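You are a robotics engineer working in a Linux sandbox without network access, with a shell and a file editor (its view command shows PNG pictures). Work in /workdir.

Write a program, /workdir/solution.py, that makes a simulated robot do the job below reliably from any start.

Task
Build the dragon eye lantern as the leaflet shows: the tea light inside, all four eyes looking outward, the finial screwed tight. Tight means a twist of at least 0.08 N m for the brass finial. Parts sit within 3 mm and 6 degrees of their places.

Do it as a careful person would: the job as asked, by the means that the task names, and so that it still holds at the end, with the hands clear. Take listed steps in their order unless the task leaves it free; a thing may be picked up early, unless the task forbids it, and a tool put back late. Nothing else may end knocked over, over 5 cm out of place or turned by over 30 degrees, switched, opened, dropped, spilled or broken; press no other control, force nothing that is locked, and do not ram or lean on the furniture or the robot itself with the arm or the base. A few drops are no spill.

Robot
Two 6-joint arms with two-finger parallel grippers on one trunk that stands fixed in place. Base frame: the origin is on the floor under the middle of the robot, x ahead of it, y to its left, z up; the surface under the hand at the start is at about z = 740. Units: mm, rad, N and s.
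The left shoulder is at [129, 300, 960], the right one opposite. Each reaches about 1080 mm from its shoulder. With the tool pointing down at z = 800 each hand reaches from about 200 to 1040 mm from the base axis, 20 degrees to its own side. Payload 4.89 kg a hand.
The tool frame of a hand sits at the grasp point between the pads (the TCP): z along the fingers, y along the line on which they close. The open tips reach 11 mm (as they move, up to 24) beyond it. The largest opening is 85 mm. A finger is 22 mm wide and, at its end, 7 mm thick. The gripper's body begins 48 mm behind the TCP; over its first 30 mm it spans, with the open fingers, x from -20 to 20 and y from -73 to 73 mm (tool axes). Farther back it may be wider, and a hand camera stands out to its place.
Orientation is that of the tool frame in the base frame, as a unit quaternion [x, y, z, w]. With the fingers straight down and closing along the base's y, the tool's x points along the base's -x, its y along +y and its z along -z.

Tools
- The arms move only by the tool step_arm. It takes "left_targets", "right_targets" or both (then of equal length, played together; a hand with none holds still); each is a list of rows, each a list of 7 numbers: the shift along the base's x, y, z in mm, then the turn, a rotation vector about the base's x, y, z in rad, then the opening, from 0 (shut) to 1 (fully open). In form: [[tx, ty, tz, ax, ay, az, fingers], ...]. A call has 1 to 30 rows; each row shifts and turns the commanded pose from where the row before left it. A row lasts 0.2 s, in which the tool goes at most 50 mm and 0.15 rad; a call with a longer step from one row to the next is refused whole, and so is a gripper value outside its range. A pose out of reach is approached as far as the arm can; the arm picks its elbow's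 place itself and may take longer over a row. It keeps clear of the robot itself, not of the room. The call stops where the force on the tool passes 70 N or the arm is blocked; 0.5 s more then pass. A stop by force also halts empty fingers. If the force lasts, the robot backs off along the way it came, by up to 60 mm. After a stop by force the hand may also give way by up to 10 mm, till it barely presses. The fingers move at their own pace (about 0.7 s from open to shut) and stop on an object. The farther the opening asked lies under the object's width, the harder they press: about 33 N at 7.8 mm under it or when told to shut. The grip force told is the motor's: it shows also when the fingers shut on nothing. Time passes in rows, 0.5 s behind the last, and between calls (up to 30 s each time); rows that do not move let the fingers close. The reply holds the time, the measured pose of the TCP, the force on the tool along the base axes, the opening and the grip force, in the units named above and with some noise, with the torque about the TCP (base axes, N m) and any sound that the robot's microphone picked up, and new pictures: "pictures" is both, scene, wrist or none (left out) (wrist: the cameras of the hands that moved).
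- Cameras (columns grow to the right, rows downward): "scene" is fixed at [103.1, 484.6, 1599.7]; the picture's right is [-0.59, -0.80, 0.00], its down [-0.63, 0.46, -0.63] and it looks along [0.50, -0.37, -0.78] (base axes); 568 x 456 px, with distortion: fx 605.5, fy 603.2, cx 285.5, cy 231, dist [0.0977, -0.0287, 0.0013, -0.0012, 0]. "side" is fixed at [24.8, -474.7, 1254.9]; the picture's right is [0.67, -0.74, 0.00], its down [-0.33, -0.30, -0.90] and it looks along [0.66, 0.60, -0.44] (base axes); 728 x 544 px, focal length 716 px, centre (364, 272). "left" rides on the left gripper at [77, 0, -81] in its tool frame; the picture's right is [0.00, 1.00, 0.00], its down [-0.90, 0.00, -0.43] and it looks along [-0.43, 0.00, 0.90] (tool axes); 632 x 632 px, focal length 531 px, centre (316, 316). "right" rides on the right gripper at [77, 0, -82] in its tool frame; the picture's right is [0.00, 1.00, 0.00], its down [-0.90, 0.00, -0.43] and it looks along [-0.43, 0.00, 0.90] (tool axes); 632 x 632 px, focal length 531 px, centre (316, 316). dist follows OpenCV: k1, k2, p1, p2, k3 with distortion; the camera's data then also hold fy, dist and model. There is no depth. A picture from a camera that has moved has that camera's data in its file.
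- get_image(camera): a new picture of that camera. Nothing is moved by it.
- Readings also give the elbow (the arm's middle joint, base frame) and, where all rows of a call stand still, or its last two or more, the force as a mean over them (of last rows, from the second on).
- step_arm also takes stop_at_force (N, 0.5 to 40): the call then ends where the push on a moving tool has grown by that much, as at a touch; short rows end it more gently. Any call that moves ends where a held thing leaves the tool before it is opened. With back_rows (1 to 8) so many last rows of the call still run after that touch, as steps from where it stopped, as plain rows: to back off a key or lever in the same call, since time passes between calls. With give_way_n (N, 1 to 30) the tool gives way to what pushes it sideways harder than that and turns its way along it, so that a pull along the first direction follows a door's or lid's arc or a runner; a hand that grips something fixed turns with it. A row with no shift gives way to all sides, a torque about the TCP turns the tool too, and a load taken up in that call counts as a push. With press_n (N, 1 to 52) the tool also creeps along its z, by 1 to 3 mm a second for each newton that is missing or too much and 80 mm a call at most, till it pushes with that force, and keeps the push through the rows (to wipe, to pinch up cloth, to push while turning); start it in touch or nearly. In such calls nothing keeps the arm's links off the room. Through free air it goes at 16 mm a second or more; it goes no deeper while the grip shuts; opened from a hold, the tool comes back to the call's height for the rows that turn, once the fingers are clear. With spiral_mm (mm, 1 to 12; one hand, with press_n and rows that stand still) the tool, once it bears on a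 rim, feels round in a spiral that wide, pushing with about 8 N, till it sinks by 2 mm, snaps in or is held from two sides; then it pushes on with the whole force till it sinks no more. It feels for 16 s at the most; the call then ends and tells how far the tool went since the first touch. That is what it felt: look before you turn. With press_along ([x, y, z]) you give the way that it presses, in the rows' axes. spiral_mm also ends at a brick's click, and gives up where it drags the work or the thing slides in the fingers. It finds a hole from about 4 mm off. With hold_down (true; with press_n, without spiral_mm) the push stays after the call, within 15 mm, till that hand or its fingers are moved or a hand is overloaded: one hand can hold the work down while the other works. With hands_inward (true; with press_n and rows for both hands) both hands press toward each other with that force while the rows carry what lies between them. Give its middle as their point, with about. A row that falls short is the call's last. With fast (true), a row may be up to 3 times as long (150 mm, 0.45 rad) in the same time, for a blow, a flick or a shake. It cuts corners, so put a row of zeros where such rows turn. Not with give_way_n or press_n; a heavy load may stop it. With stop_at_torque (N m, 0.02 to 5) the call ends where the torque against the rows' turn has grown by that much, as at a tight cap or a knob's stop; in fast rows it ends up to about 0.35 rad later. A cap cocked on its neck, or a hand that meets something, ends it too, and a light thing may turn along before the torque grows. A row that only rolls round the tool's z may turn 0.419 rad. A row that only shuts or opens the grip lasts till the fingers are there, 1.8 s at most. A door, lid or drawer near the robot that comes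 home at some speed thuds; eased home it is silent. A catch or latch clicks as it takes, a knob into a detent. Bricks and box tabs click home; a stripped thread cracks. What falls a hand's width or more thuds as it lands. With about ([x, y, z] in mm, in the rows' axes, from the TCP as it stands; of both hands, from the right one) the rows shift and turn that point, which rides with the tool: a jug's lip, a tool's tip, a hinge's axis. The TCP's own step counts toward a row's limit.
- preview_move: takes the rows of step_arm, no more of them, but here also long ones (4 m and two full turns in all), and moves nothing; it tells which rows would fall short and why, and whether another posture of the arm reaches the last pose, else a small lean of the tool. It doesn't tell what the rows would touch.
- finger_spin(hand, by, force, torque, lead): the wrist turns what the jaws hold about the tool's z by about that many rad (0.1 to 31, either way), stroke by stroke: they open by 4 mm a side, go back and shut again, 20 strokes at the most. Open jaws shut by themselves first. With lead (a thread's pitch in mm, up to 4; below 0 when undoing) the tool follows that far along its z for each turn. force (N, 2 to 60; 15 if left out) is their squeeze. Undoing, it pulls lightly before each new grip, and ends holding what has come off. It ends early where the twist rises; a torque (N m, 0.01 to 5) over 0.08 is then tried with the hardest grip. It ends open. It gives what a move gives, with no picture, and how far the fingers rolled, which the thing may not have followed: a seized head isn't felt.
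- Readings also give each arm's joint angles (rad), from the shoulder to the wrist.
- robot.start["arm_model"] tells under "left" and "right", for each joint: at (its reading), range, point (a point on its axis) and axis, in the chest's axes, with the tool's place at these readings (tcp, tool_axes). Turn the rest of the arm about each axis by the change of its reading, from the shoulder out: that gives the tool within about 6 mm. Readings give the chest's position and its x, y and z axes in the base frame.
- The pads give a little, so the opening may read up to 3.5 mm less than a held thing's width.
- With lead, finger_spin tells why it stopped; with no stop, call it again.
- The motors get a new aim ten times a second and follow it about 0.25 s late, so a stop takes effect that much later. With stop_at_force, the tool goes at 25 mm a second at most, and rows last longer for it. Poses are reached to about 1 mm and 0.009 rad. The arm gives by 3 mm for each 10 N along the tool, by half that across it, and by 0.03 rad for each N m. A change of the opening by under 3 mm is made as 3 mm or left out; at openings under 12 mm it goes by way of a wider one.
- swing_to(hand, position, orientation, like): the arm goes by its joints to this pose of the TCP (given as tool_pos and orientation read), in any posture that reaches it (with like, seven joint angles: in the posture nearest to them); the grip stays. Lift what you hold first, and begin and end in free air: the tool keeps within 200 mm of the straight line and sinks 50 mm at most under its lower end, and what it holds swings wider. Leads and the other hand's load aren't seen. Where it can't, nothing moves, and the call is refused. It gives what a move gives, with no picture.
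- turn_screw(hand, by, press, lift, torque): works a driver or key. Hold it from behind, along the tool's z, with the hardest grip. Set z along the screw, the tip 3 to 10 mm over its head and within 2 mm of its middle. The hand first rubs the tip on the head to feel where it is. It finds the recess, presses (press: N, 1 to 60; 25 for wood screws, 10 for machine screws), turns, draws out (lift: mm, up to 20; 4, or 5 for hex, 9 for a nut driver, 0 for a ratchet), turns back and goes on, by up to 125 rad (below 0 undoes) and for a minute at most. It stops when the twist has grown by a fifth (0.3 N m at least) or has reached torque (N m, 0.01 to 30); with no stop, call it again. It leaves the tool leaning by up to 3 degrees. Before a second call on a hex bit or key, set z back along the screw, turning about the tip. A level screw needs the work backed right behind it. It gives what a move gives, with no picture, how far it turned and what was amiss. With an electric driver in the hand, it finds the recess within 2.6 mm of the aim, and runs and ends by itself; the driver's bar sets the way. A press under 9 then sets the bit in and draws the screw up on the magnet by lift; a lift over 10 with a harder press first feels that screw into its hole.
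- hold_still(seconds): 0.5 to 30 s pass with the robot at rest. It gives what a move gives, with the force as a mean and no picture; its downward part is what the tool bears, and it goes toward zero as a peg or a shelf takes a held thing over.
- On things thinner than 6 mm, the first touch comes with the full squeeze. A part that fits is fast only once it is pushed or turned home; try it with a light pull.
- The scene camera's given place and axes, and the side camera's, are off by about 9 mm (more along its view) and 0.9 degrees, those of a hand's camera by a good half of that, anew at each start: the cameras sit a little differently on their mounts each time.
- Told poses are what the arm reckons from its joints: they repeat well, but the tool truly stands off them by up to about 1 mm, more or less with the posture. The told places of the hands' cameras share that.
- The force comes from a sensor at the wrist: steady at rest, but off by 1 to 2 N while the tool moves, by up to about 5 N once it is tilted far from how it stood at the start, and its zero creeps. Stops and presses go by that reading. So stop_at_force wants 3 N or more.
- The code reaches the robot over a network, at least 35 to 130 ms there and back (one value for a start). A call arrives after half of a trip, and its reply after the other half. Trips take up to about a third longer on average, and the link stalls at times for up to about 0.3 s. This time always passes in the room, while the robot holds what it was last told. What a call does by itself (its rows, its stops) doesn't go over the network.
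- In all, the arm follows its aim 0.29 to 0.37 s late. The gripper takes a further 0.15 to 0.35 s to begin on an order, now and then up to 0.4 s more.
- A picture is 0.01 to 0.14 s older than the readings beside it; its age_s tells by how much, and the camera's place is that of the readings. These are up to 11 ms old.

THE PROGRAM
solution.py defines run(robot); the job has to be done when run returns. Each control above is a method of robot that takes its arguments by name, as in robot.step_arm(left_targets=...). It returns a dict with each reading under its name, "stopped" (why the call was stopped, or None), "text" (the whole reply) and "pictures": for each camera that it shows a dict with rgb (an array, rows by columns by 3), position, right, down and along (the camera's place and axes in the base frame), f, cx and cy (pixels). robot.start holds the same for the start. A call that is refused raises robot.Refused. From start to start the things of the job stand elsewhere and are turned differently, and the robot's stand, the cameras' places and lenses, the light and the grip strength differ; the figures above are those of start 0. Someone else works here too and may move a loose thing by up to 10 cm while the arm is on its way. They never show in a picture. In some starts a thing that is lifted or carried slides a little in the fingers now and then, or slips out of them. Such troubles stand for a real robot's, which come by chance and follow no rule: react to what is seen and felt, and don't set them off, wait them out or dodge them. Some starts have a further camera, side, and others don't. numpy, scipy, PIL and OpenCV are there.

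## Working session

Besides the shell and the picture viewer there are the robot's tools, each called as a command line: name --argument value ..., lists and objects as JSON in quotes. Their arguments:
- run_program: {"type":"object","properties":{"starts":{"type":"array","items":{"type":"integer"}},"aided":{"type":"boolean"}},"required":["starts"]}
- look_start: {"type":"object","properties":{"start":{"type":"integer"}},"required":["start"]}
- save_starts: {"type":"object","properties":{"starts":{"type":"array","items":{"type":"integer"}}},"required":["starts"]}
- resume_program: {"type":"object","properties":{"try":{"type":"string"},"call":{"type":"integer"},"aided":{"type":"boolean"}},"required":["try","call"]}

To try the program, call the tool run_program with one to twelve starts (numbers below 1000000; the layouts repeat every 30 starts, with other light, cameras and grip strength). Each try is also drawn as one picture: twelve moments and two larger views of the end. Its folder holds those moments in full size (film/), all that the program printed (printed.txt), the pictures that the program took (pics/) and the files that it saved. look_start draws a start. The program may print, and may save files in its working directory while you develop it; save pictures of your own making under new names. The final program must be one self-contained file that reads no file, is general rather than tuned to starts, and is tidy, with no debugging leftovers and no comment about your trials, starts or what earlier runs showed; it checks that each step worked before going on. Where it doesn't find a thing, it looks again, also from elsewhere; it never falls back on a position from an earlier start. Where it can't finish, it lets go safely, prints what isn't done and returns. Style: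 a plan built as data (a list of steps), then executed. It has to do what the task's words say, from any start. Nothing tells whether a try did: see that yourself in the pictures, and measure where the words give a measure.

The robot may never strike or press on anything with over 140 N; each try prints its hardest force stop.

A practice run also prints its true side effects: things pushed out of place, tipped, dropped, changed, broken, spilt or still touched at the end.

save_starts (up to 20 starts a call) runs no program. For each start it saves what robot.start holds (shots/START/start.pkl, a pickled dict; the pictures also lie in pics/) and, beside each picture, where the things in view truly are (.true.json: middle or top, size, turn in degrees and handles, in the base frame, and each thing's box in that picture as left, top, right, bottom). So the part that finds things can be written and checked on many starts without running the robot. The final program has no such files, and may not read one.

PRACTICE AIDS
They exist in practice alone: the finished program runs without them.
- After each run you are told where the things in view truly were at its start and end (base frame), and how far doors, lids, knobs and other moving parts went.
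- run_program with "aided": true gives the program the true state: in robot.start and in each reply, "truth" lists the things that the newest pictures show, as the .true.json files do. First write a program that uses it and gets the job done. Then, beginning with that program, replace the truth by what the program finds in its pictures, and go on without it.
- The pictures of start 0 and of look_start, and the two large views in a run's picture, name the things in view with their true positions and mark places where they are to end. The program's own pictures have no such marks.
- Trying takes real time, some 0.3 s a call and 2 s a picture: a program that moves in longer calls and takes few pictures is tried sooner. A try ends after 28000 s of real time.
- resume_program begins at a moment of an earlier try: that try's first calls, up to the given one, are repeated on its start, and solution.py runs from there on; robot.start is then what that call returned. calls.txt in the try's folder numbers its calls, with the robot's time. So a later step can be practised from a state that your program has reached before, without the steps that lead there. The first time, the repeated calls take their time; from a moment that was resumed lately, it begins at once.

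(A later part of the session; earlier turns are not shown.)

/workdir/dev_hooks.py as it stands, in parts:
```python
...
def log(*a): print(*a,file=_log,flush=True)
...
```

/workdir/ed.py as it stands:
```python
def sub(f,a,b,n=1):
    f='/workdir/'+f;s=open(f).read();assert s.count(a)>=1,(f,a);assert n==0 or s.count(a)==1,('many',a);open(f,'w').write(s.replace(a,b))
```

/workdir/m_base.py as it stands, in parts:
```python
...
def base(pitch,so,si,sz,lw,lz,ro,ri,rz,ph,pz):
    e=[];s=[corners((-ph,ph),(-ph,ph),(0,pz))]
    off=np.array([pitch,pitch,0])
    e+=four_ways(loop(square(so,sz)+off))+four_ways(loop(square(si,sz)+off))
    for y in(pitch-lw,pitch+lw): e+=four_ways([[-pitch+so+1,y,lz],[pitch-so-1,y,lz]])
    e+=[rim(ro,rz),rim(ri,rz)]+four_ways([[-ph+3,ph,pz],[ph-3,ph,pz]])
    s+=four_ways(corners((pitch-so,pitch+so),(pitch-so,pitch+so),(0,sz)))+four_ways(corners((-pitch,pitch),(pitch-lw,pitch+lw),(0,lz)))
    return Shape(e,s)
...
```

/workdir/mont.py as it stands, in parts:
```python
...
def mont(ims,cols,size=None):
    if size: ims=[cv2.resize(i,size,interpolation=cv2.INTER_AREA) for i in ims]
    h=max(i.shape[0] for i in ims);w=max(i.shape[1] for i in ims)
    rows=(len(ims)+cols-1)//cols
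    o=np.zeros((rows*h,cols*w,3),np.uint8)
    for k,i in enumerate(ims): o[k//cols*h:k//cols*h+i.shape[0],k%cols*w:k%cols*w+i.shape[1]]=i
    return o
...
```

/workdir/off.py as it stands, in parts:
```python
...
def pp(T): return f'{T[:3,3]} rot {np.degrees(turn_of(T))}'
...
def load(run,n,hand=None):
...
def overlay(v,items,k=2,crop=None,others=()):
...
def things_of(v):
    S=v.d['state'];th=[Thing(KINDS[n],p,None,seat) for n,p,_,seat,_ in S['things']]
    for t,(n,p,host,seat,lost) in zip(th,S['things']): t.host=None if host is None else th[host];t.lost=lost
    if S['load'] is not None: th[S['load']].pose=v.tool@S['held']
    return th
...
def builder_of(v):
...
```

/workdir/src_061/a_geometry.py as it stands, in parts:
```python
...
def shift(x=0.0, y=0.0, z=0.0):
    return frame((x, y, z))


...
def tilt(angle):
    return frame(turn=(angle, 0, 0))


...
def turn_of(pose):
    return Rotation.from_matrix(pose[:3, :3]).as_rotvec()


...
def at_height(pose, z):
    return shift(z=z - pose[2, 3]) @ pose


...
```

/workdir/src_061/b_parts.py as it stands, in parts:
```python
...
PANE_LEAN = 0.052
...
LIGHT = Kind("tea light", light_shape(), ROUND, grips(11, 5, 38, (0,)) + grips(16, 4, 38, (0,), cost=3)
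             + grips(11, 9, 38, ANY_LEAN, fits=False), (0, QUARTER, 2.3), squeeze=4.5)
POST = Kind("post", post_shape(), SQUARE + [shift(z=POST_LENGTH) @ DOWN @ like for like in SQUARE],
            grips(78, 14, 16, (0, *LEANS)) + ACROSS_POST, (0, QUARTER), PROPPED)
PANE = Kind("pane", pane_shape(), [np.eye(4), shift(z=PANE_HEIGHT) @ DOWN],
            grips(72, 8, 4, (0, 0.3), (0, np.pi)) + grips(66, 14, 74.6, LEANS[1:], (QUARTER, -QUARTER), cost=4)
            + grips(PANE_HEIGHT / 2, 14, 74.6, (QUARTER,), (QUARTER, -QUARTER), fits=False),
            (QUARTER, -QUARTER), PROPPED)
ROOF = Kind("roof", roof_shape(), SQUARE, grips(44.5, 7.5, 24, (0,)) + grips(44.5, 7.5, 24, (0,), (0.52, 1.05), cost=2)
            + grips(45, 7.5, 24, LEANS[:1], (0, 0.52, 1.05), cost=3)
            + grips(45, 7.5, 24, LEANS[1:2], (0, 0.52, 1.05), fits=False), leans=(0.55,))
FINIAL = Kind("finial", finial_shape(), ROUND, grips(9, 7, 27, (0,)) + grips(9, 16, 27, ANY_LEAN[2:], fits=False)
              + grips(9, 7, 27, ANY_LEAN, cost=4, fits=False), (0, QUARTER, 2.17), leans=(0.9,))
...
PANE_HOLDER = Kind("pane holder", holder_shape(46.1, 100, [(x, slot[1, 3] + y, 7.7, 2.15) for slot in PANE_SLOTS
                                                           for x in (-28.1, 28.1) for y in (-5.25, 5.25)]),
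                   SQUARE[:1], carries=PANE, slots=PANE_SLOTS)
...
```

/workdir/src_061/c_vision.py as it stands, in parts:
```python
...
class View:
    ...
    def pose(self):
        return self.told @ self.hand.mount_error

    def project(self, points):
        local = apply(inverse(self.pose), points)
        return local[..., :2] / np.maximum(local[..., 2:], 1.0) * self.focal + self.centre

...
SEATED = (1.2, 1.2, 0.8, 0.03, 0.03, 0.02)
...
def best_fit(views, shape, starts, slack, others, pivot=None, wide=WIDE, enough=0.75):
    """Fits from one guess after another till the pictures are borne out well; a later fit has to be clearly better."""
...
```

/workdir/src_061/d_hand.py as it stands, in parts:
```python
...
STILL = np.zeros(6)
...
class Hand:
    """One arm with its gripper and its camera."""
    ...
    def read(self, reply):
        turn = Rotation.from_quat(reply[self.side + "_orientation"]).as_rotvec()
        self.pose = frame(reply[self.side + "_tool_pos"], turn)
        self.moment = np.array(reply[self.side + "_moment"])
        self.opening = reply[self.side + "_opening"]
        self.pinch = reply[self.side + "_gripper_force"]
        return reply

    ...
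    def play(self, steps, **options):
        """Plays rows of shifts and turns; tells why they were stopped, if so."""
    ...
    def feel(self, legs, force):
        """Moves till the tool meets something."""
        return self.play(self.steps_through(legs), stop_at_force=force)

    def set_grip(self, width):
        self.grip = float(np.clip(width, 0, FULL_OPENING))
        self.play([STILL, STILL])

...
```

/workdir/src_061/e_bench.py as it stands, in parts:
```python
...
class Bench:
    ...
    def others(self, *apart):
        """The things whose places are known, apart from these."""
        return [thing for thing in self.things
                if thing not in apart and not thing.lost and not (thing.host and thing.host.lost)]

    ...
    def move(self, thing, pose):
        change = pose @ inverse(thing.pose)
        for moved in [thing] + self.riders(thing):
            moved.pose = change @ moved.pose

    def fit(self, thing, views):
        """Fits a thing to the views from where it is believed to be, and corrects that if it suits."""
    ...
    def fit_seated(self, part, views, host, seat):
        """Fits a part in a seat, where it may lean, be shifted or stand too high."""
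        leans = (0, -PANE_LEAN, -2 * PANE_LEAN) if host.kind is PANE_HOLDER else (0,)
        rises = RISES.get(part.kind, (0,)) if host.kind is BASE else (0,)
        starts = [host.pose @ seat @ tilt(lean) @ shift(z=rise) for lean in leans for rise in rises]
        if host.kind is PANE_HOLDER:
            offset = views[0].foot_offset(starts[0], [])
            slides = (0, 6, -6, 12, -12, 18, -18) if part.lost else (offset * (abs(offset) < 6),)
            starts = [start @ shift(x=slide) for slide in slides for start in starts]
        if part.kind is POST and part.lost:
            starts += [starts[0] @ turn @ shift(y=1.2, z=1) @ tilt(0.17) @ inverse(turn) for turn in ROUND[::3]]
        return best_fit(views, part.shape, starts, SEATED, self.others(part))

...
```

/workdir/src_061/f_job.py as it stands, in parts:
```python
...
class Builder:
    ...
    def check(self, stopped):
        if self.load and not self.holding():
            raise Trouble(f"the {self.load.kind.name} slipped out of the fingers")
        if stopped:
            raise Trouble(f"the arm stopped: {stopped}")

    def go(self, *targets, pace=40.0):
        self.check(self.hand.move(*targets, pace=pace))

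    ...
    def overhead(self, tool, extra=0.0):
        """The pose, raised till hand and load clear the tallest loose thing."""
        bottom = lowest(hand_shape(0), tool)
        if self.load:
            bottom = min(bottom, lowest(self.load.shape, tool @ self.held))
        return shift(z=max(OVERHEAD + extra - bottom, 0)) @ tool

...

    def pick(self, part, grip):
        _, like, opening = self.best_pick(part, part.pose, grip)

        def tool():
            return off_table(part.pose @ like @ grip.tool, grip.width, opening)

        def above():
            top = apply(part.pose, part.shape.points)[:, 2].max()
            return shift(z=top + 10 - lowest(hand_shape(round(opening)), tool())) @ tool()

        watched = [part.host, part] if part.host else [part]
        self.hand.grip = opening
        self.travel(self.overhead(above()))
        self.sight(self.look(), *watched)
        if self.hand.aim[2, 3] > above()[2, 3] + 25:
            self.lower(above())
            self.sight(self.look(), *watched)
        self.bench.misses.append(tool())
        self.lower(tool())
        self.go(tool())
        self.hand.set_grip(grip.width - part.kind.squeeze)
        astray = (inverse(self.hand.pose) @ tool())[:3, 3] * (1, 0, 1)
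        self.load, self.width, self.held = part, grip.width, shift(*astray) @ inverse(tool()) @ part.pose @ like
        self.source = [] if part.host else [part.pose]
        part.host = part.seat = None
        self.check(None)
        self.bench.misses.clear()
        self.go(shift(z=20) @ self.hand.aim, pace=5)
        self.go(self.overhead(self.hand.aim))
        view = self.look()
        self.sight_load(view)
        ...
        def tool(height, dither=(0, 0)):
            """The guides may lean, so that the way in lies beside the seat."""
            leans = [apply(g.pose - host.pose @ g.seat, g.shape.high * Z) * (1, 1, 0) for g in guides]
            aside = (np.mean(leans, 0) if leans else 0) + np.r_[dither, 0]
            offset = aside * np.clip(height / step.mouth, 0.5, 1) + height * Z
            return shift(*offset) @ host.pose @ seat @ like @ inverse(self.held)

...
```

```bash
cd /workdir; export OMP_NUM_THREADS=1; cat x_res.py; ls runs/062_start143/s_*; sed -n 275,281p runs/062_start143/calls.txt | cut -c1-150; grep -n "def grips" -B2 -A16 src/b_parts.py
```

```text
def run(robot):
    here=np.array(robot.start['left_tool_pos'])
    path=min((f'/workdir/st_{s}.pkl' for s in (113,116,117)),key=lambda p:np.linalg.norm(pickle.load(open(p,'rb'))['aim'][:3,3]-here))
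    b=restore(robot,path);b.hand.aim=b.hand.pose
    try: b.build()
    except Exception: print(traceback.format_exc()[-400:])
    judge(b.robot)
runs/062_start143/s_0014.pkl
runs/062_start143/s_0026.pkl
runs/062_start143/s_0039.pkl
runs/062_start143/s_0071.pkl
runs/062_start143/s_0083.pkl
runs/062_start143/s_0098.pkl
runs/062_start143/s_0107.pkl
runs/062_start143/s_0122.pkl
runs/062_start143/s_0131.pkl
runs/062_start143/s_0182.pkl
runs/062_start143/s_0191.pkl
runs/062_start143/s_0206.pkl
runs/062_start143/s_0215.pkl
runs/062_start143/s_0228.pkl
runs/062_start143/s_0240.pkl
runs/062_start143/s_0255.pkl
runs/062_start143/s_0264.pkl
runs/062_start143/s_0277.pkl
runs/062_start143/s_0294.pkl
runs/062_start143/s_0311.pkl
runs/062_start143/s_0328.pkl
runs/062_start143/s_0345.pkl
runs/062_start143/s_0362.pkl
runs/062_start143/s_0379.pkl
275 515.9 s get_image
276 520.8 s step_arm
277 520.9 s get_image
278 554.2 s step_arm
279 554.3 s get_image
280 555.5 s step_arm
281 561.4 s step_arm
140-
141-
142:def grips(height, depth, width, leans, yaws=(0,), cost=0.0, fits=True):
143-    """Grips round a point on a part's axis, with the tips up to depth beyond it."""
144-    def tool(yaw, lean):
145-        beyond = depth * (1 - 0.6 * abs(np.sin(lean)))
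146-        return shift(z=height) @ spin(yaw) @ DOWN @ pitch(lean) @ shift(z=beyond - tip_reach(width))
147-
148-    return [Grip(tool(yaw, lean), width, cost + 8 * abs(lean), fits)
149-            for lean in sorted({sign * lean for lean in leans for sign in (1, -1)}) for yaw in yaws]
150-
151-
152-@dataclass(eq=False)
153-class Kind:
154-    """A kind of thing.
155-
156-    likes: the turns that leave it looking the same; tilts: the ways it can lie; leans: the ways it can rest against
157-    something; turns: the ways it may face; slots: where it carries parts.
158-    """
```

```bash
cd /workdir; export OMP_NUM_THREADS=1; python - <<'E'
from ed import sub
sub('src/f_job.py','''    def pick(self, part, grip):
''','''    def pick(self, part, grip):
        """Takes a part and lifts it. After a miss the fingers feel a little deeper for one that lies loose."""
''')
sub('src/f_job.py','''        self.go(tool())
        self.hand.set_grip(grip.width - part.kind.squeeze)''','''        self.go(tool())
        if len(self.bench.misses) > 1 and not part.host:
            self.hand.feel([(tool() @ shift(z=3), 1)], 3)
        self.hand.set_grip(grip.width - part.kind.squeeze)''')
E
cp runs/062_start143/s_0277.pkl st_143.pkl; sed -i 's/for s in ([0-9,]*))/for s in (143,))/' x_res.py; ./build.sh x_res.py; grep -n "st_" x_res.py
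```

```text
3:    path=min((f'/workdir/st_{s}.pkl' for s in (143,)),key=lambda p:np.linalg.norm(pickle.load(open(p,'rb'))['aim'][:3,3]-here))
```

resume_program --try "062_start143" --call 277 --aided true

```text
start 143: the program ran to its end; ended at 976 s after 272 calls; force stops 0; side effects: none; picture: runs/063_start143/film.png
truly, at the start (base frame, mm): lantern base middle [702.0, 233.0, 754.0], turned -82.0 degrees; electric tea light middle [590.0, -81.0, 761.0], turned 156.0 degrees; grooved post middle [507.0, 109.0, 802.0], turned -92.0 degrees; eye pane middle [619.0, 369.0, 793.0], turned -78.0 degrees; grooved post middle [555.0, 107.0, 802.0], turned -92.0 degrees; eye pane middle [668.0, 380.0, 793.0], turned -78.0 degrees; grooved post middle [603.0, 105.0, 802.0], turned -92.0 degrees; eye pane middle [717.0, 390.0, 793.0], turned -78.0 degrees; grooved post middle [651.0, 103.0, 802.0], turned -92.0 degrees; eye pane middle [766.0, 400.0, 793.0], turned -78.0 degrees; lantern roof middle [715.0, -32.0, 772.0], turned 40.0 degrees; brass finial middle [530.0, 402.0, 755.0], turned 2.0 degrees; pane holder middle [698.0, 386.0, 753.0], turned -78.0 degrees; post holder middle [579.0, 106.0, 753.0], turned -92.0 degrees; nylon bush middle [578.0, -256.0, 761.0], turned -90.0 degrees; spacer pillar middle [630.0, -265.0, 776.0], turned -90.0 degrees
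truly, at the end (base frame, mm): lantern base middle [702.0, 233.0, 754.0], turned -82.0 degrees; grooved post middle [737.0, 280.0, 802.0], turned -82.0 degrees; eye pane middle [583.0, 353.0, 746.0], turned -168.0 degrees; grooved post middle [654.0, 268.0, 802.0], turned -81.0 degrees; eye pane middle [696.0, 278.0, 809.0], turned -172.0 degrees; grooved post middle [749.0, 197.0, 802.0], turned -82.0 degrees; eye pane middle [708.0, 187.0, 809.0], turned 8.0 degrees; grooved post middle [666.0, 185.0, 802.0], turned 8.0 degrees; eye pane middle [656.0, 227.0, 809.0], turned -82.0 degrees; lantern roof middle [715.0, -32.0, 772.0], turned 40.0 degrees; brass finial middle [528.0, 403.0, 755.0], turned -1.0 degrees; post holder middle [579.0, 106.0, 753.0], turned -92.0 degrees; bridge bar middle [525.0, -570.0, 744.0], turned -88.0 degrees; thick washer middle [578.0, -394.0, 759.0], turned -90.0 degrees; thick washer middle [578.0, -348.0, 759.0], turned -90.0 degrees; centring pin middle [630.0, -385.0, 768.0], turned -90.0 degrees
Trouble: the pane slipped out of the fingers.
Trouble: the pane slipped out of the fingers.
Trouble: the pane cannot be taken where it lies.
Trouble: the pane cannot be taken where it lies.
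Trouble: the pane cannot be taken where it lies.
Trouble: the pane cannot be taken where it lies.
Trouble: the pane cannot be taken where it lies.
Trouble: the pane cannot be taken where it lies.
Trouble: the pane cannot be taken where it lies.
Trouble: the pane cannot be taken where it lies.
Not done: pane, roof, finial
```

```bash
cd /workdir; cp solution_046.py solution.py; head -48 runs/063_start143/log.txt | grep -v candidates | cut -c1-200; grep -n "def holder_shape" -A10 src/b_parts.py; grep -n "def hand_shape" -B2 -A22 src/b_parts.py
```

```text
== call 278 t=521.8 cpu=1
PICK pane [573.2  399.49 750.6 ] rot [93.44 -0.79 14.73] grip [-0.    9.77 41.4 ] rot [-69.28 -69.28 -69.28]
  look 0 call 280 t=525.4 at [576.26 358.28 893.77] rot [ 10.93  -4.72 -80.96]
    fit pane n201 e0.95 t0.97 c1.00 [-0.43  1.39 -0.37] [-2.37 -2.04 -0.31]
  look 1 call 283 t=532.6 at [576.59 360.42 790.17] rot [ 10.18  -8.02 -81.05]
    fit pane n315 e0.95 t0.97 c1.00 [ 0.2  -0.26 -0.45] [-0.12  0.14  0.01]
  grip 65.6 call 287 t=538.9 p=[577.3 359.9 770.4] F=[-0.5  0.6  4.3] M=[-0.02  0.14 -0.06] w=61.4 gf=0.9 stop=row 1 : the held thing left the tool []
TROUBLE the pane slipped out of the fingers n315 e0.95 t0.97 c1.00
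  grip 82.6 call 288 t=540.2 p=[577.3 359.9 769.4] F=[ 0.3 -0.3  0.4] M=[ 0.04  0.09 -0.03] w=82.9 gf=0.0 stop=None []
FIND pane
  look 2 call 291 t=547.1 at [506.58 359.71 993.3 ] rot [0.29 0.2  0.05]
  look 3 call 293 t=550.6 at [ 594.    390.23 1029.32] rot [-15.22  22.19  67.48]
  look 4 call 295 t=555.6 at [ 591.61  331.6  1029.33] rot [ 15.28  22.12 -67.52]
    seated pane False None
    fit pane n413 e0.76 t0.81 c0.99 [ 0.1  -0.05 -0.09] [-0.28 -0.39 -0.33]
    spot pane True n413 e0.76 t0.81 c0.99 [569.2  398.79 749.9 ] rot [90.33 -1.06 14.73]
== call 295 t=555.6 cpu=43
PICK pane [569.2  398.79 749.9 ] rot [90.33 -1.06 14.73] grip [-0.    9.77 41.4 ] rot [-69.28 -69.28 -69.28]
  look 5 call 297 t=587.8 at [572.79 358.53 892.89] rot [  8.31  -7.16 -81.  ]
    fit pane n201 e0.95 t0.97 c0.99 [-0.2  0.7 -0.8] [-0.55 -1.58 -0.31]
  look 6 call 300 t=594.9 at [571.51 358.86 788.39] rot [  9.14  -8.61 -81.4 ]
    fit pane n311 e0.95 t0.97 c1.00 [ 0.08  0.16 -0.01] [ 0.16  0.2  -0.03]
  feel 3N to 761.7 call 304 t=600.6 p=[572.7 358.2 761. ] F=[0.1 0.1 0.6] M=[-0.03  0.06 -0.04] w=82.9 gf=0.0 stop=None []
  grip 65.6 call 305 t=602.6 p=[572.  358.2 763. ] F=[-1.4 -3.2  6.4] M=[0.02 0.33 0.07] w=74.2 gf=31.5 stop=None []
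  MOVE off [-0.75 -0.13 -0.61] [ 0.01 -0.18 -0.03] call 307 t=605.9 p=[571.8 358.3 892.9] F=[-0.2 -0.2  0.2] M=[ 0.03  0.01 -0.02] w=63.7 gf=0.0 stop=row 4 : the held thing left the tool []
TROUBLE the pane slipped out of the fingers n311 e0.95 t0.97 c1.00
  grip 82.6 call 308 t=607.2 p=[572.  358.3 893.2] F=[-0.1  0.   0.2] M=[ 0.01  0.01 -0.04] w=82.9 gf=0.1 stop=None []
FIND pane
  look 7 call 311 t=611.8 at [500.33 358.09 993.53] rot [-0.14 -0.05 -0.11]
  look 8 call 313 t=615.2 at [ 587.98  387.77 1029.47] rot [-14.96  22.05  67.58]
  look 9 call 315 t=620.2 at [ 585.6   329.44 1029.49] rot [ 15.27  22.22 -67.36]
    seated pane False None
    fit pane n432 e0.77 t0.79 c1.00 [-0.27 -0.08  0.37] [ 0.48 -0.43  0.26]
    spot pane True n432 e0.77 t0.79 c1.00 [574.11 392.76 749.66] rot [89.73  0.51 18.57]
== call 315 t=620.2 cpu=71
   preview True [521.22 262.53 756.33] rot [-47.01  27.14 112.64]
   preview True [523.12 259.24 756.58] rot [-36.45  21.04 115.62]
   preview True [513.44 256.56 756.33] rot [-52.73  21.84 126.34]
86:def holder_shape(half_width, half_length, blocks):
87-    """A board with blocks on it, each given by its middle and its half sides."""
88-    tops = [square(a, BOARD + SLOT_DEPTH, b) + [x, y, 0] for x, y, a, b in blocks]
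89-    tops.append(square(half_width, 10.5, half_length))
90-    return Shape(painted(WOOD, *(np.r_[top, top * [1, 1, 0]] for top in tops)), [loop(top) for top in tops])
91-
92-
93-def leaflet_shape():
94-    """A sheet on a stand, known by its lowest drawings; it faces -y and its lower edge is the x axis."""
95-    slope = tilt(1.05)
96-    sheet = apply(slope, grid((-212, 212), (0, 297), (0,)))
109-
110-@functools.lru_cache(None)
111:def hand_shape(opening, fingers_only=False):
112-    tip, inner = tip_reach(opening), opening / 2
113-    finger = [grid((-11, 11), (inner, inner + 7), (tip - 38, tip)),
114-              grid((-7.5, 7.5), (inner + 6, inner + 13.5), (tip - 38, tip - 4.5)),
115-              np.r_[grid((-20, 20), (inner + 1, inner + 34), (tip - 41,)),
116-                    grid((-20, 20), (10, 65 + opening / 7.5), (-68, -95))]]
117-    fingers = finger + [solid * [1, -1, 1] for solid in finger]
118-    body = [grid((-20, 20), (-25, 25), (-48, -80)), np.r_[circle(41, -76, 12), circle(41, -230, 12)],
119-            grid((-56, 100), (-17, 17), (-120, -80))]
120-    return Shape(painted(DARK, *(fingers if fingers_only else fingers + body)))
121-
122-
123-def pads_shape():
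124-    """The pads of the fully open fingers, with the edges that the hand's camera shows."""
125-    inner, seam, outer = 42.76, 44.24, 49.37
126-    profile = (11, -26), (11, 5), (10, 9.23), (6, 11.3), (-6, 11.3), (-11, 3), (-11, -26)
127-    pad = np.array([(x, y, z) for x, z in profile for y in (inner, outer)])
128-    edges = np.array([[(x, y, -24), (x, y, z)] for x, y, z in ((-11, inner, 3), (11, seam, 4), (11, outer, -1))]
129-                     + [[(-6, inner, 11.3), (6, inner, 11.3)], [(10, inner + 1, 9.23), (10, outer - 1, 9.23)]])
130-    return Shape(painted(DARK, pad, pad * [1, -1, 1]), [edges, edges * [1, -1, 1]])
131-
132-
133-@dataclass
```

```bash
cd /workdir; grep -A200 "DROP pane" runs/062_start123/log.txt | grep -E "^PICK|TROUBLE|spot|seated|fit pane |grip " | head -36 | cut -c1-170; echo; grep -A400 "DROP pane" runs/062_start140/log.txt | grep -E "^PICK|TROUBLE|spot|DROP|grip |MOVE|SET" | sed 's/F=.*w=/w=/' | head -75 | cut -c1-150 | grep -v "grip 85\|grip 12 "
```

```text
  grip 14 call 292 t=568.0 p=[691.8 353.4 956.4] F=[ 0.3  0.1 -0.7] M=[0.   0.03 0.01] w=13.9 gf=0.0 stop=None ['heard: thud']
  grip 0.0 call 294 t=570.9 p=[691.8 353.4 956.4] F=[ 0.1  0.4 -0.6] M=[-0.03  0.01  0.  ] w=0.0 gf=18.1 stop=None []
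TROUBLE the pane slipped out of the fingers n201 e0.86 t0.82 c0.76
  grip 12 call 296 t=573.8 p=[691.8 353.4 956.4] F=[ 0.3  0.2 -0.6] M=[-0.01  0.02  0.  ] w=12.1 gf=0.1 stop=None []
    seated pane True pane holder
PICK pane [696.86 353.79 752.02] rot [ -4.77   3.22 -93.54] grip [ 0.   0.  88.5] rot [0. 0. 0.]
    fit pane holder n480 e0.75 t0.75 c0.93 [-0.15 -0.09 -0.11] [ 0.    0.   -0.02]
    fit pane n191 e0.39 t0.42 c0.34 BAD [ 0.06  2.34 -0.01] [ 0.21  5.76 -0.12]
TROUBLE the pane is not where it should be n191 e0.39 t0.42 c0.34 BAD
    seated pane True pane holder
PICK pane [696.76 353.69 751.96] rot [ -5.03   3.19 -93.52] grip [ 0.   0.  88.5] rot [0. 0. 0.]
    fit pane holder n477 e0.78 t0.79 c0.92 [-0.03 -0.01  0.1 ] [0.   0.   0.03]
    fit pane n187 e0.38 t0.34 c0.39 BAD [ 0.1   0.02 -0.01] [0.57 5.71 0.  ]
TROUBLE the pane is not where it should be n187 e0.38 t0.34 c0.39 BAD
    seated pane True pane holder
PICK pane [696.7  353.9  751.69] rot [ -4.98   3.32 -93.61] grip [ 0.   0.  88.5] rot [0. 0. 0.]
    fit pane holder n474 e0.79 t0.80 c0.92 [ 0.17 -0.04  0.06] [0.   0.   0.01]
    fit pane n187 e0.40 t0.44 c0.42 BAD [ 0.28  2.46 -0.01] [0.32 5.68 0.14]
TROUBLE the pane is not where it should be n187 e0.40 t0.44 c0.42 BAD
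    seated pane True pane holder
PICK pane [696.82 353.68 751.85] rot [ -4.97   3.18 -93.59] grip [ 0.   0.  88.5] rot [0. 0. 0.]
    fit pane holder n479 e0.83 t0.84 c0.93 [-0.3  -0.05  0.03] [0.   0.   0.01]
    fit pane n189 e0.41 t0.37 c0.34 BAD [ 0.09  2.12 -0.03] [ 0.3   5.82 -0.02]
TROUBLE the pane is not where it should be n189 e0.41 t0.37 c0.34 BAD
    seated pane True pane holder
PICK pane [696.45 353.53 752.07] rot [ -5.19   3.3  -93.31] grip [ 0.   0.  88.5] rot [0. 0. 0.]
    fit pane holder n483 e0.78 t0.77 c0.92 [ 0.42 -0.   -0.02] [ 0.    0.   -0.01]
    fit pane n187 e0.49 t0.37 c0.45 BAD [ 0.3  -0.13 -0.01] [0.71 5.83 0.83]
TROUBLE the pane is not where it should be n187 e0.49 t0.37 c0.45 BAD
    seated pane True pane holder
PICK pane [696.99 353.73 751.99] rot [ -4.86   3.1  -93.54] grip [ 0.   0.  88.5] rot [0. 0. 0.]
    fit pane holder n476 e0.78 t0.79 c0.93 [-0.37  0.   -0.06] [ 0.  0. -0.]
    fit pane n190 e0.44 t0.45 c0.33 BAD [ 0.11  2.3  -0.  ] [0.51 5.74 0.09]
TROUBLE the pane is not where it should be n190 e0.44 t0.45 c0.33 BAD
    seated pane True None
PICK pane [696.9  357.86 752.02] rot [ -2.66   5.47 -93.36] grip [ 0.   0.  88.5] rot [0. 0. 0.]

DROP pane at 0.01 [606.74 338.28 867.43] rot [  2.38  -2.23 -95.8 ]
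  grip 14 call 207 t=397.6 p=[602.4 338.9 955.1] w=13.9 gf=0.0 stop=None ['heard: thud']
  grip 0.0 call 209 t=400.4 p=[602.4 338.9 955.1] w=0.0 gf=19.4 stop=None []
TROUBLE the pane slipped out of the fingers n179 e0.88 t0.82 c0.82
PICK pane [603.69 335.49 751.57] rot [  2.92  -4.93 -95.87] grip [ 0.   0.  88.5] rot [  0.   0. 180.]
  grip -5.0 call 224 t=430.7 p=[596.  337.1 840.1] w=4.0 gf=20.1 stop=None []
PICK pane [654.54 335.24 751.74] rot [  2.47  -2.54 -95.71] grip [ 0.   0.  88.5] rot [0. 0. 0.]
  grip -5.0 call 248 t=474.1 p=[649.7 335.5 840.8] w=4.0 gf=20.3 stop=None []
PICK pane [704.83 330.08 751.92] rot [  2.3   -2.39 -95.55] grip [ 0.   0.  88.5] rot [  0.   0. 180.]
  grip -5.0 call 272 t=517.5 p=[699.2 330.7 840.1] w=4.0 gf=20.4 stop=None []
  MOVE off [-0.11  0.15 -0.34] [0.05 0.14 0.01] call 274 t=520.7 p=[699.1 330.9 956. ] w=0.0 gf=19.2 stop=row 4 : the held thing left the tool []
TROUBLE the pane slipped out of the fingers n180 e0.68 t0.82 c0.83
PICK pane [703.73 330.66 751.53] rot [  3.85  -4.58 -95.7 ] grip [ 0.   0.  88.5] rot [  0.   0. 180.]
  grip -5.0 call 288 t=561.1 p=[694.8 331.3 839.9] w=4.0 gf=20.4 stop=None []
PICK pane [753.34 325.62 751.39] rot [  2.33  -2.38 -95.42] grip [ 0.   0.  88.5] rot [0. 0. 0.]
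  grip -5.0 call 312 t=606.9 p=[747.6 326.6 841. ] w=4.0 gf=20.3 stop=None []
PICK roof [567.28 -49.14 739.81] rot [ 0.   0.  -4.7] grip [ 0.   0.  61.2] rot [0. 0. 0.]
  grip 15.0 call 339 t=654.1 p=[567.1 -48.9 801.2] w=24.0 gf=19.7 stop=None []
DROP roof at 0.00 [568.17 -49.32 868.14] rot [ 0.09  0.05 -4.77]
  grip 34 call 344 t=665.0 p=[567.5 -49.4 929.4] w=34.0 gf=0.2 stop=None ['heard: thud']
  grip 15.0 call 346 t=667.9 p=[567.5 -49.4 929.3] w=15.1 gf=0.0 stop=None []
TROUBLE the roof slipped out of the fingers n546 e0.76 t0.78 c0.97
  grip 32 call 348 t=670.8 p=[567.5 -49.4 929.4] w=31.9 gf=0.1 stop=None []
    spot roof True n817 e0.85 t0.86 c0.84 [567.02 -49.75 739.84] rot [-0.   -0.   85.15]
PICK roof [567.02 -49.75 739.84] rot [-0.   -0.   85.15] grip [ 0.   0.  61.2] rot [0. 0. 0.]
  grip 15.0 call 364 t=699.2 p=[566.5 -49.7 800.5] w=24.0 gf=19.0 stop=None []
  grip 32 call 378 t=740.1 p=[717.  175.2 904.7] w=31.9 gf=0.0 stop=None []
PICK finial [608.28 138.42 739.93] rot [ 0.    0.   -0.79] grip [-5.41  0.   26.49] rot [  0.   -17.19   0.  ]
  grip 18.0 call 396 t=764.2 p=[603.4 140.3 766.6] w=26.4 gf=23.8 stop=None []
SET DOWN
  MOVE off [-0.48  0.04 -0.85] [-0.22 -0.07 -0.15] call 400 t=770.6 p=[523.7 209.9 893.8] w=15.6 gf=0.0 stop=row 6 : the held thing left the tool ['he
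TROUBLE the finial slipped out of the fingers n140 e0.71 t0.74 c0.79
  grip 35 call 401 t=772.2 p=[523.8 209.9 893.9] w=34.8 gf=0.1 stop=None []
    spot finial True n118 e0.76 t0.78 c0.93 [528.06 210.03 739.98] rot [ 0.   -0.   11.14]
PICK finial [528.06 210.03 739.98] rot [ 0.   -0.   11.14] grip [ 0.    0.   26.07] rot [0. 0. 0.]
  grip 18.0 call 417 t=821.4 p=[528.1 210.5 765.1] w=25.9 gf=23.5 stop=None []
  MOVE off [ 0.21  0.27 -0.49] [-0.12 -0.12  0.02] call 419 t=824.7 p=[528.5 210.2 892.7] w=17.6 gf=0.1 stop=row 4 : the held thing left the tool []
TROUBLE the finial slipped out of the fingers n129 e0.96 t0.96 c0.92
  grip 35 call 420 t=826.1 p=[528.4 210.2 892.9] w=34.8 gf=0.0 stop=None []
    spot finial True n82 e0.76 t0.74 c0.92 [613.26 180.53 740.01] rot [  0.    -0.   -17.19]
PICK finial [613.26 180.53 740.01] rot [  0.    -0.   -17.19] grip [-5.41  0.   26.49] rot [  0.   -17.19   0.  ]
  grip 18.0 call 436 t=880.5 p=[608.2 181.3 766.1] w=26.8 gf=19.8 stop=None []
SET DOWN
  grip 35 call 444 t=899.4 p=[543.7 192.2 766.3] w=35.2 gf=0.1 stop=None []
PICK finial [550. 190. 740.] rot [ -0.   0. -15.] grip [ 0.    0.   26.07] rot [0. 0. 0.]
  grip 18.0 call 455 t=919.2 p=[550.3 190.7 765.6] w=26.4 gf=23.5 stop=None []
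DROP finial at 0.02 [552.35 190.11 868.12] rot [ -0.14   0.07 -14.95]
  grip 37 call 460 t=926.8 p=[552.5 190.1 893.8] w=36.8 gf=0.1 stop=None ['heard: thud']
  grip 18.0 call 462 t=929.7 p=[552.5 190.1 893.8] w=17.6 gf=0.1 stop=None []
TROUBLE the finial slipped out of the fingers n120 e0.87 t0.84 c0.75
  grip 35 call 464 t=932.6 p=[552.5 190.1 893.8] w=34.8 gf=0.1 stop=None []
    spot finial True n256 e0.77 t0.78 c0.90 [541.63 167.77 757.72] rot [123.69 -23.23 -15.24]
PICK finial [541.63 167.77 757.72] rot [123.69 -23.23 -15.24] grip [-17.67   0.     9.  ] rot [ -0. -90.  -0.]
  grip 18.0 call 486 t=987.2 p=[535.1 151.1 767.3] w=26.8 gf=19.6 stop=None []
SET DOWN
  grip 35 call 494 t=1007.0 p=[550.5 196.3 771.3] w=35.2 gf=0.0 stop=None []
PICK finial [550.  205.4 753.4] rot [ 69.28  69.28 -69.28] grip [-14.08   0.    23.23] rot [  0.   -44.69   0.  ]
  grip 18.0 call 517 t=1029.6 p=[555.5 182.2 768.1] w=25.9 gf=23.6 stop=None []
SET DOWN
  grip 35 call 530 t=1051.6 p=[546.4 204.5 764.7] w=35.5 gf=0.0 stop=None []
PICK finial [550. 190. 740.] rot [ -0.   0. -75.] grip [ 0.    0.   26.07] rot [0. 0. 0.]
  grip 18.0 call 541 t=1073.1 p=[550.5 189.7 765.7] w=25.9 gf=23.5 stop=None []
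  grip 35 call 555 t=1095.1 p=[718.  174.9 929.7] w=35.5 gf=0.0 stop=None []
  grip 0 call 578 t=1289.3 p=[717.9 174.6 923.3] w=25.9 gf=23.6 stop=None []
```

```bash
cd /workdir; export OMP_NUM_THREADS=1; grep -A60 "DROP pane" runs/062_start123/log.txt | grep -E "look|seated" | head -8 | cut -c1-120; grep -A200 "DROP pane" runs/062_start123/log.txt | grep -A12 "seated pane True None" | cut -c1-170
```

```text
  look 64 call 299 t=578.6 at [618.73 354.21 994.45] rot [0.21 0.17 0.13]
  look 65 call 301 t=582.2 at [ 703.93  385.33 1029.68] rot [-14.95  22.18  67.87]
  look 66 call 303 t=587.3 at [ 704.2   322.41 1030.27] rot [ 15.15  21.82 -67.38]
    seated pane True pane holder
  look 67 call 305 t=603.5 at [704.41 354.65 892.91] rot [ -4.82   3.41 -93.43]
  look 68 call 308 t=609.6 at [623.96 354.21 994.55] rot [ 0.12 -0.21  0.07]
  look 69 call 310 t=613.1 at [ 709.87  385.71 1029.84] rot [-15.25  22.05  67.54]
  look 70 call 312 t=618.2 at [ 710.    322.33 1029.5 ] rot [ 15.08  21.81 -67.58]
    seated pane True None
== call 357 t=764.3 cpu=196
PICK pane [696.9  357.86 752.02] rot [ -2.66   5.47 -93.36] grip [ 0.   0.  88.5] rot [0. 0. 0.]
  look 91 call 359 t=778.1 at [704.88 353.68 893.75] rot [ -2.77   5.62 -93.3 ]
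    fit pane n178 e0.76 t0.75 c0.75 [-1.56 -1.16  0.81] [-0.66  1.27 -0.03]
  grip -5.0 call 363 t=786.0 p=[704.8 353.7 839.9] F=[ 0.1  0.  -0.5] M=[ 0.02 -0.02 -0.01] w=4.1 gf=18.1 stop=None []
  look 92 call 366 t=789.4 at [705.28 354.01 955.77] rot [ -4.54   5.83 -93.31]
    load n198 e0.81 t0.84 c0.75 [ 0.04 -1.04 -0.66] [-0.83 -0.07  0.07] held [ 0.02  0.18 88.25] rot [-0.12 -0.83  0.02]
== call 366 t=789.4 cpu=197
PUT
  look 93 call 368 t=796.1 at [633.85 190.23 957.86] rot [-0.68  0.9  67.95]
    load n149 e0.94 t0.92 c0.82 [ 0.1   0.2  -7.35] [ 0.2 -0.1  0. ] held [-0.34  0.17 95.6 ] rot [-0.11 -1.05  0.02]
    fit base n380 e0.90 t0.90 c0.97 [-0.39 -0.07  0.04] [0.   0.   0.07]
```

```bash
cd /workdir; export OMP_NUM_THREADS=1; python - <<'E'
exec(open('off.py').read())
r='runs/062_start123';w=load(r,67);P=[t for t in things_of(w) if t.kind is PANE and t.host.kind is PANE_HOLDER][0]
Q=[t for t in things_of(load(r,92)) if t.kind is PANE][3]
th=things_of(w);others=[t for t in th if t.kind is not PANE]
ims=[]
for n in 64,65,66,67:
    v=load(r,n);c=v.project(P.middle).astype(int);x=int(np.clip(c[0]-150,0,332));y=int(np.clip(c[1]-150,0,332))
    ims.append(overlay(v,[(PANE.shape,P.pose)],2,(x,y,x+300,y+300),others))
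cv2.imwrite('v/a.png',mont(ims,2))
print(pp(inverse(P.host.pose@P.seat)@P.pose));print(PANE_LEAN)
E
sed -n 209,232p src/b_parts.py
```

```text
[-0.94  0.71  0.2 ] rot [-7.99 -1.13 -0.06]
0.052

class Thing:
    """One thing on the table. A part in a holder or in the base has that as its host, and a seat in its frame."""

    def __init__(self, kind, pose, host=None, seat=None):
        self.kind, self.shape, self.pose, self.host, self.seat = kind, kind.shape, pose, host, seat
        self.lost, self.vain_searches = False, 0

    @property
    def middle(self):
        return apply(self.pose, self.shape.middle)

    @property
    def off_seat(self):
        return (self.pose - self.host.pose @ self.seat)[:3, 3]

    @property
    def astray(self):
        """Whether a post hangs askew in its socket, or a pane or the roof is stuck above or beside its seat."""
        if self.host and self.kind is POST:
            return lean_of(self.pose) > 0.12
        return bool(self.host) and self.kind in (PANE, ROOF) and np.linalg.norm(self.off_seat) > 4
```

View /workdir/v/a.png

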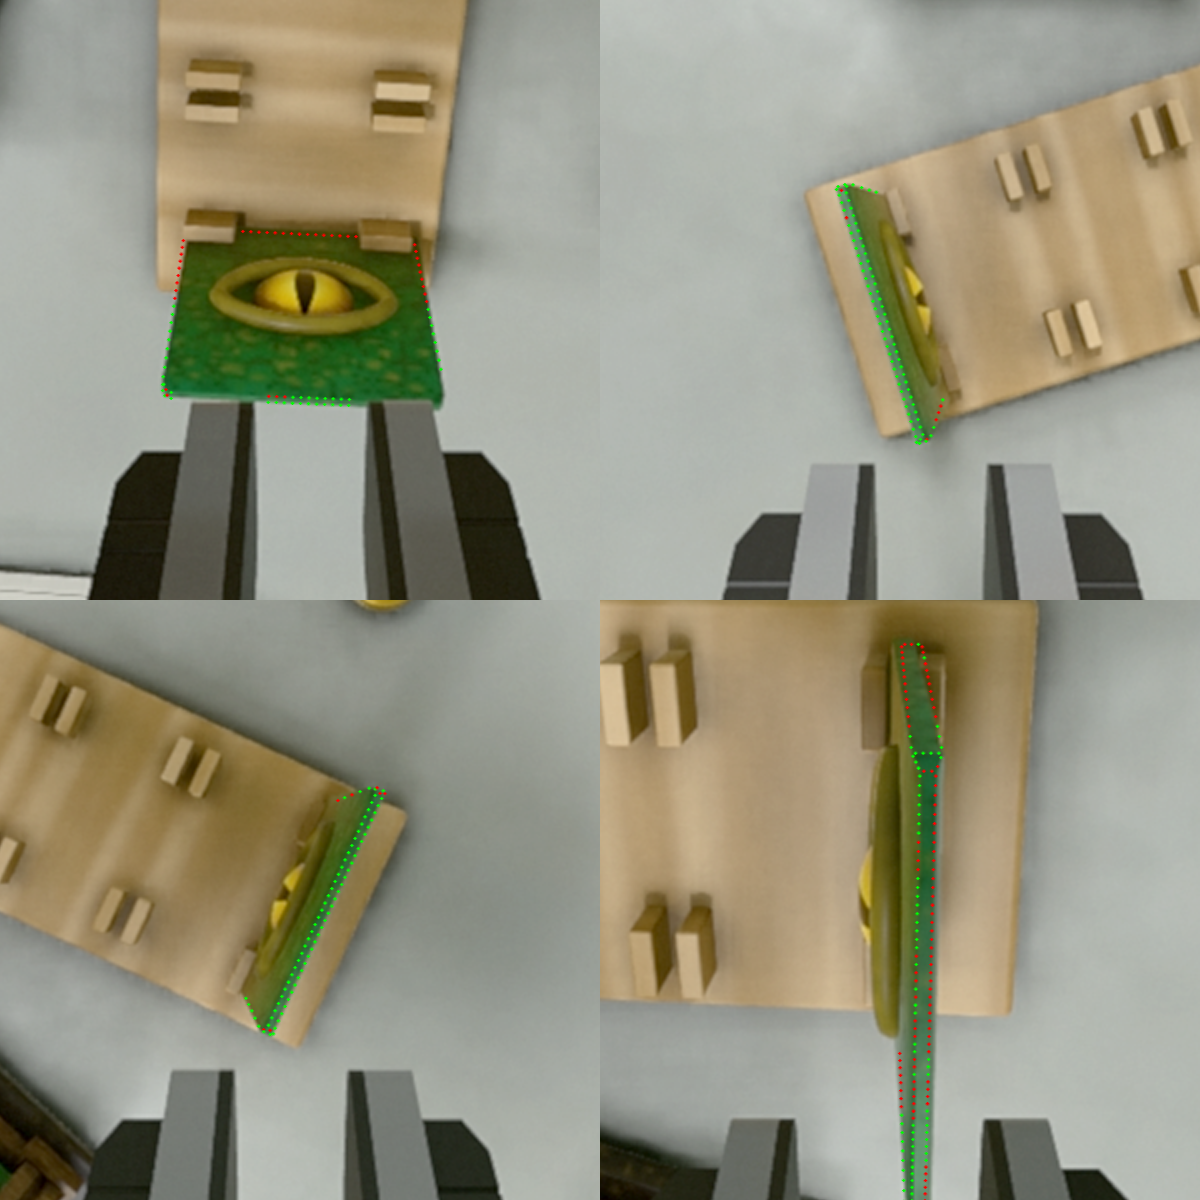

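```bash
cd /workdir; export OMP_NUM_THREADS=1; python - <<'E'
exec(open('off.py').read())
r='runs/062_start123'
for n in 67,71,75,79,83,87:
    v=load(r,n);b=builder_of(v);P=[t for t in b.bench.things if t.kind is PANE and t.host.kind is PANE_HOLDER][0]
    b.bench.fit(P.host,[v]);S=P.host.pose@P.seat;o=b.bench.others(P)
    def sh(f): return f'e{f.edges:.2f} t{f.telling:.2f} c{f.colours:.2f} {(inverse(S)@f.pose)[:3,3]} {np.degrees(turn_of(inverse(S)@f.pose))}'
    print(n,'now ',sh(b.bench.fit_seated(P,[v],P.host,P.seat)))
    print('   own ',sh(best_fit([v],P.shape,[P.pose],SEATED,o)))
    print('   -3  ',sh(best_fit([v],P.shape,[S@tilt(-3*PANE_LEAN)],SEATED,o)))
    print('   -3,y',sh(best_fit([v],P.shape,[S@shift(y=-1)@tilt(-3*PANE_LEAN)],SEATED,o)))
E
grep -n "PANE_SLOTS =" -A2 src/b_parts.py
```

```text
67 now  e0.39 t0.42 c0.34 [-2.34 -0.09 -0.  ] [-5.76 -0.15 -0.11]
   own  e0.73 t0.48 c0.79 [-0.76 -0.25  0.35] [-8.89 -1.1  -0.01]
   -3   e0.74 t0.59 c0.81 [-0.2  -0.42  0.02] [-9.01 -0.77 -0.05]
   -3,y e0.74 t0.49 c0.81 [-0.45 -0.61 -0.13] [-9.13 -1.03 -0.02]
71 now  e0.38 t0.34 c0.39 [-0.02  0.09 -0.02] [-5.73  0.22 -0.01]
   own  e0.68 t0.48 c0.86 [-0.77 -0.1   0.39] [-8.8  -1.18 -0.05]
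   -3   e0.67 t0.54 c0.85 [-0.05 -0.36  0.04] [-8.97 -0.33 -0.12]
   -3,y e0.76 t0.57 c0.81 [-0.52 -0.65 -0.14] [-9.15 -1.15 -0.01]
75 now  e0.40 t0.44 c0.42 [-2.47  0.13 -0.02] [-5.69 -0.02  0.14]
   own  e0.75 t0.66 c0.82 [-1.08 -0.39 -0.07] [-8.97 -1.02 -0.05]
   -3   e0.75 t0.54 c0.81 [-0.35 -0.47  0.02] [-9.05 -1.17 -0.05]
   -3,y e0.76 t0.54 c0.81 [-0.49 -0.64 -0.14] [-9.15 -1.13 -0.02]
79 now  e0.41 t0.37 c0.34 [-2.12 -0.04 -0.03] [-5.83 -0.06 -0.01]
   own  e0.79 t0.60 c0.80 [-0.8  -0.28  0.11] [-8.91 -1.13 -0.05]
   -3   e0.77 t0.63 c0.76 [-0.31 -0.37  0.02] [-9.   -1.04 -0.11]
   -3,y e0.80 t0.68 c0.76 [-0.58 -0.63 -0.18] [-9.15 -1.18 -0.04]
83 now  e0.49 t0.37 c0.45 [ 0.11  0.31 -0.02] [-5.86  0.39  0.81]
   own  e0.79 t0.60 c0.84 [-0.67 -0.38  0.33] [-8.94 -1.22  0.01]
   -3   e0.76 t0.57 c0.83 [-0.32 -0.43  0.03] [-8.97 -1.01 -0.06]
   -3,y e0.76 t0.57 c0.82 [-0.42 -0.62 -0.12] [-9.09 -0.92 -0.05]
87 now  e0.44 t0.45 c0.33 [-2.3  -0.03  0.  ] [-5.76  0.16  0.08]
   own  e0.73 t0.53 c0.81 [-0.85 -0.24  0.27] [-8.9  -1.1  -0.02]
   -3   e0.70 t0.60 c0.82 [-0.2  -0.41  0.03] [-9.02 -0.82 -0.08]
   -3,y e0.74 t0.51 c0.78 [-0.5  -0.62 -0.14] [-9.16 -1.1  -0.03]
26:PANE_SLOTS = [shift(y=50 * (k - 1.5), z=BOARD) @ tilt(PANE_LEAN) for k in range(4)]
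27-
28-
```

```bash
cd /workdir; export OMP_NUM_THREADS=1; python - <<'E'
from ed import sub
sub('src/e_bench.py','''        if part.kind is POST and part.lost:
            starts +=''','''        if not part.lost:
            starts.append(part.pose)
        elif part.kind is POST:
            starts +=''')
E
cat > x_drop2.py <<'E'

# dev-only: lets parts fall right above where they were taken
_rng=[None];_todo={};_z=[0]
_pick=Builder.pick;_sg=Hand.set_grip
def _sg2(h,w):
    _sg(h,w);_z[0]=h.aim[2,3]
Hand.set_grip=_sg2
def _pick_drop(s,part,grip):
    _pick(s,part,grip)
    if _rng[0] is None:
        _rng[0]=np.random.default_rng(int(abs(s.base.pose[0,3]*7+s.base.pose[1,3]*13)//20)+DROP_SEED)
        for k,n in ((LIGHT,1),(POST,4),(PANE,4),(ROOF,1),(FINIAL,1)): _todo[k]=int(_rng[0].integers(n)) if _rng[0].random()<DROP_P[k.name] else -1
    k=part.kind;_todo[k]-=1
    if _todo[k]==-1:
        f=0.3+0.7*_rng[0].random()**.5;g=s.hand.grip
        s.hand.move(at_height(s.hand.aim,_z[0]+f*(s.hand.aim[2,3]-_z[0])),pace=15)
        log(f'DROP {k.name} at {f:.2f} {pp(s.hand.pose@s.held)}');print(f'(test drop of the {k.name})')
        s.hand.set_grip(min(s.width+4,85));s.hand.play([STILL]*3);s.hand.set_grip(g);s.hand.move(s.overhead(s.hand.aim))
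        s.check('drop')
Builder.pick=_pick_drop
DROP_SEED=23;DROP_P={'tea light':.5,'post':1,'pane':1,'roof':.5,'finial':.5}
E
./build.sh x_drop2.py && echo ok
```

```text
ok
```

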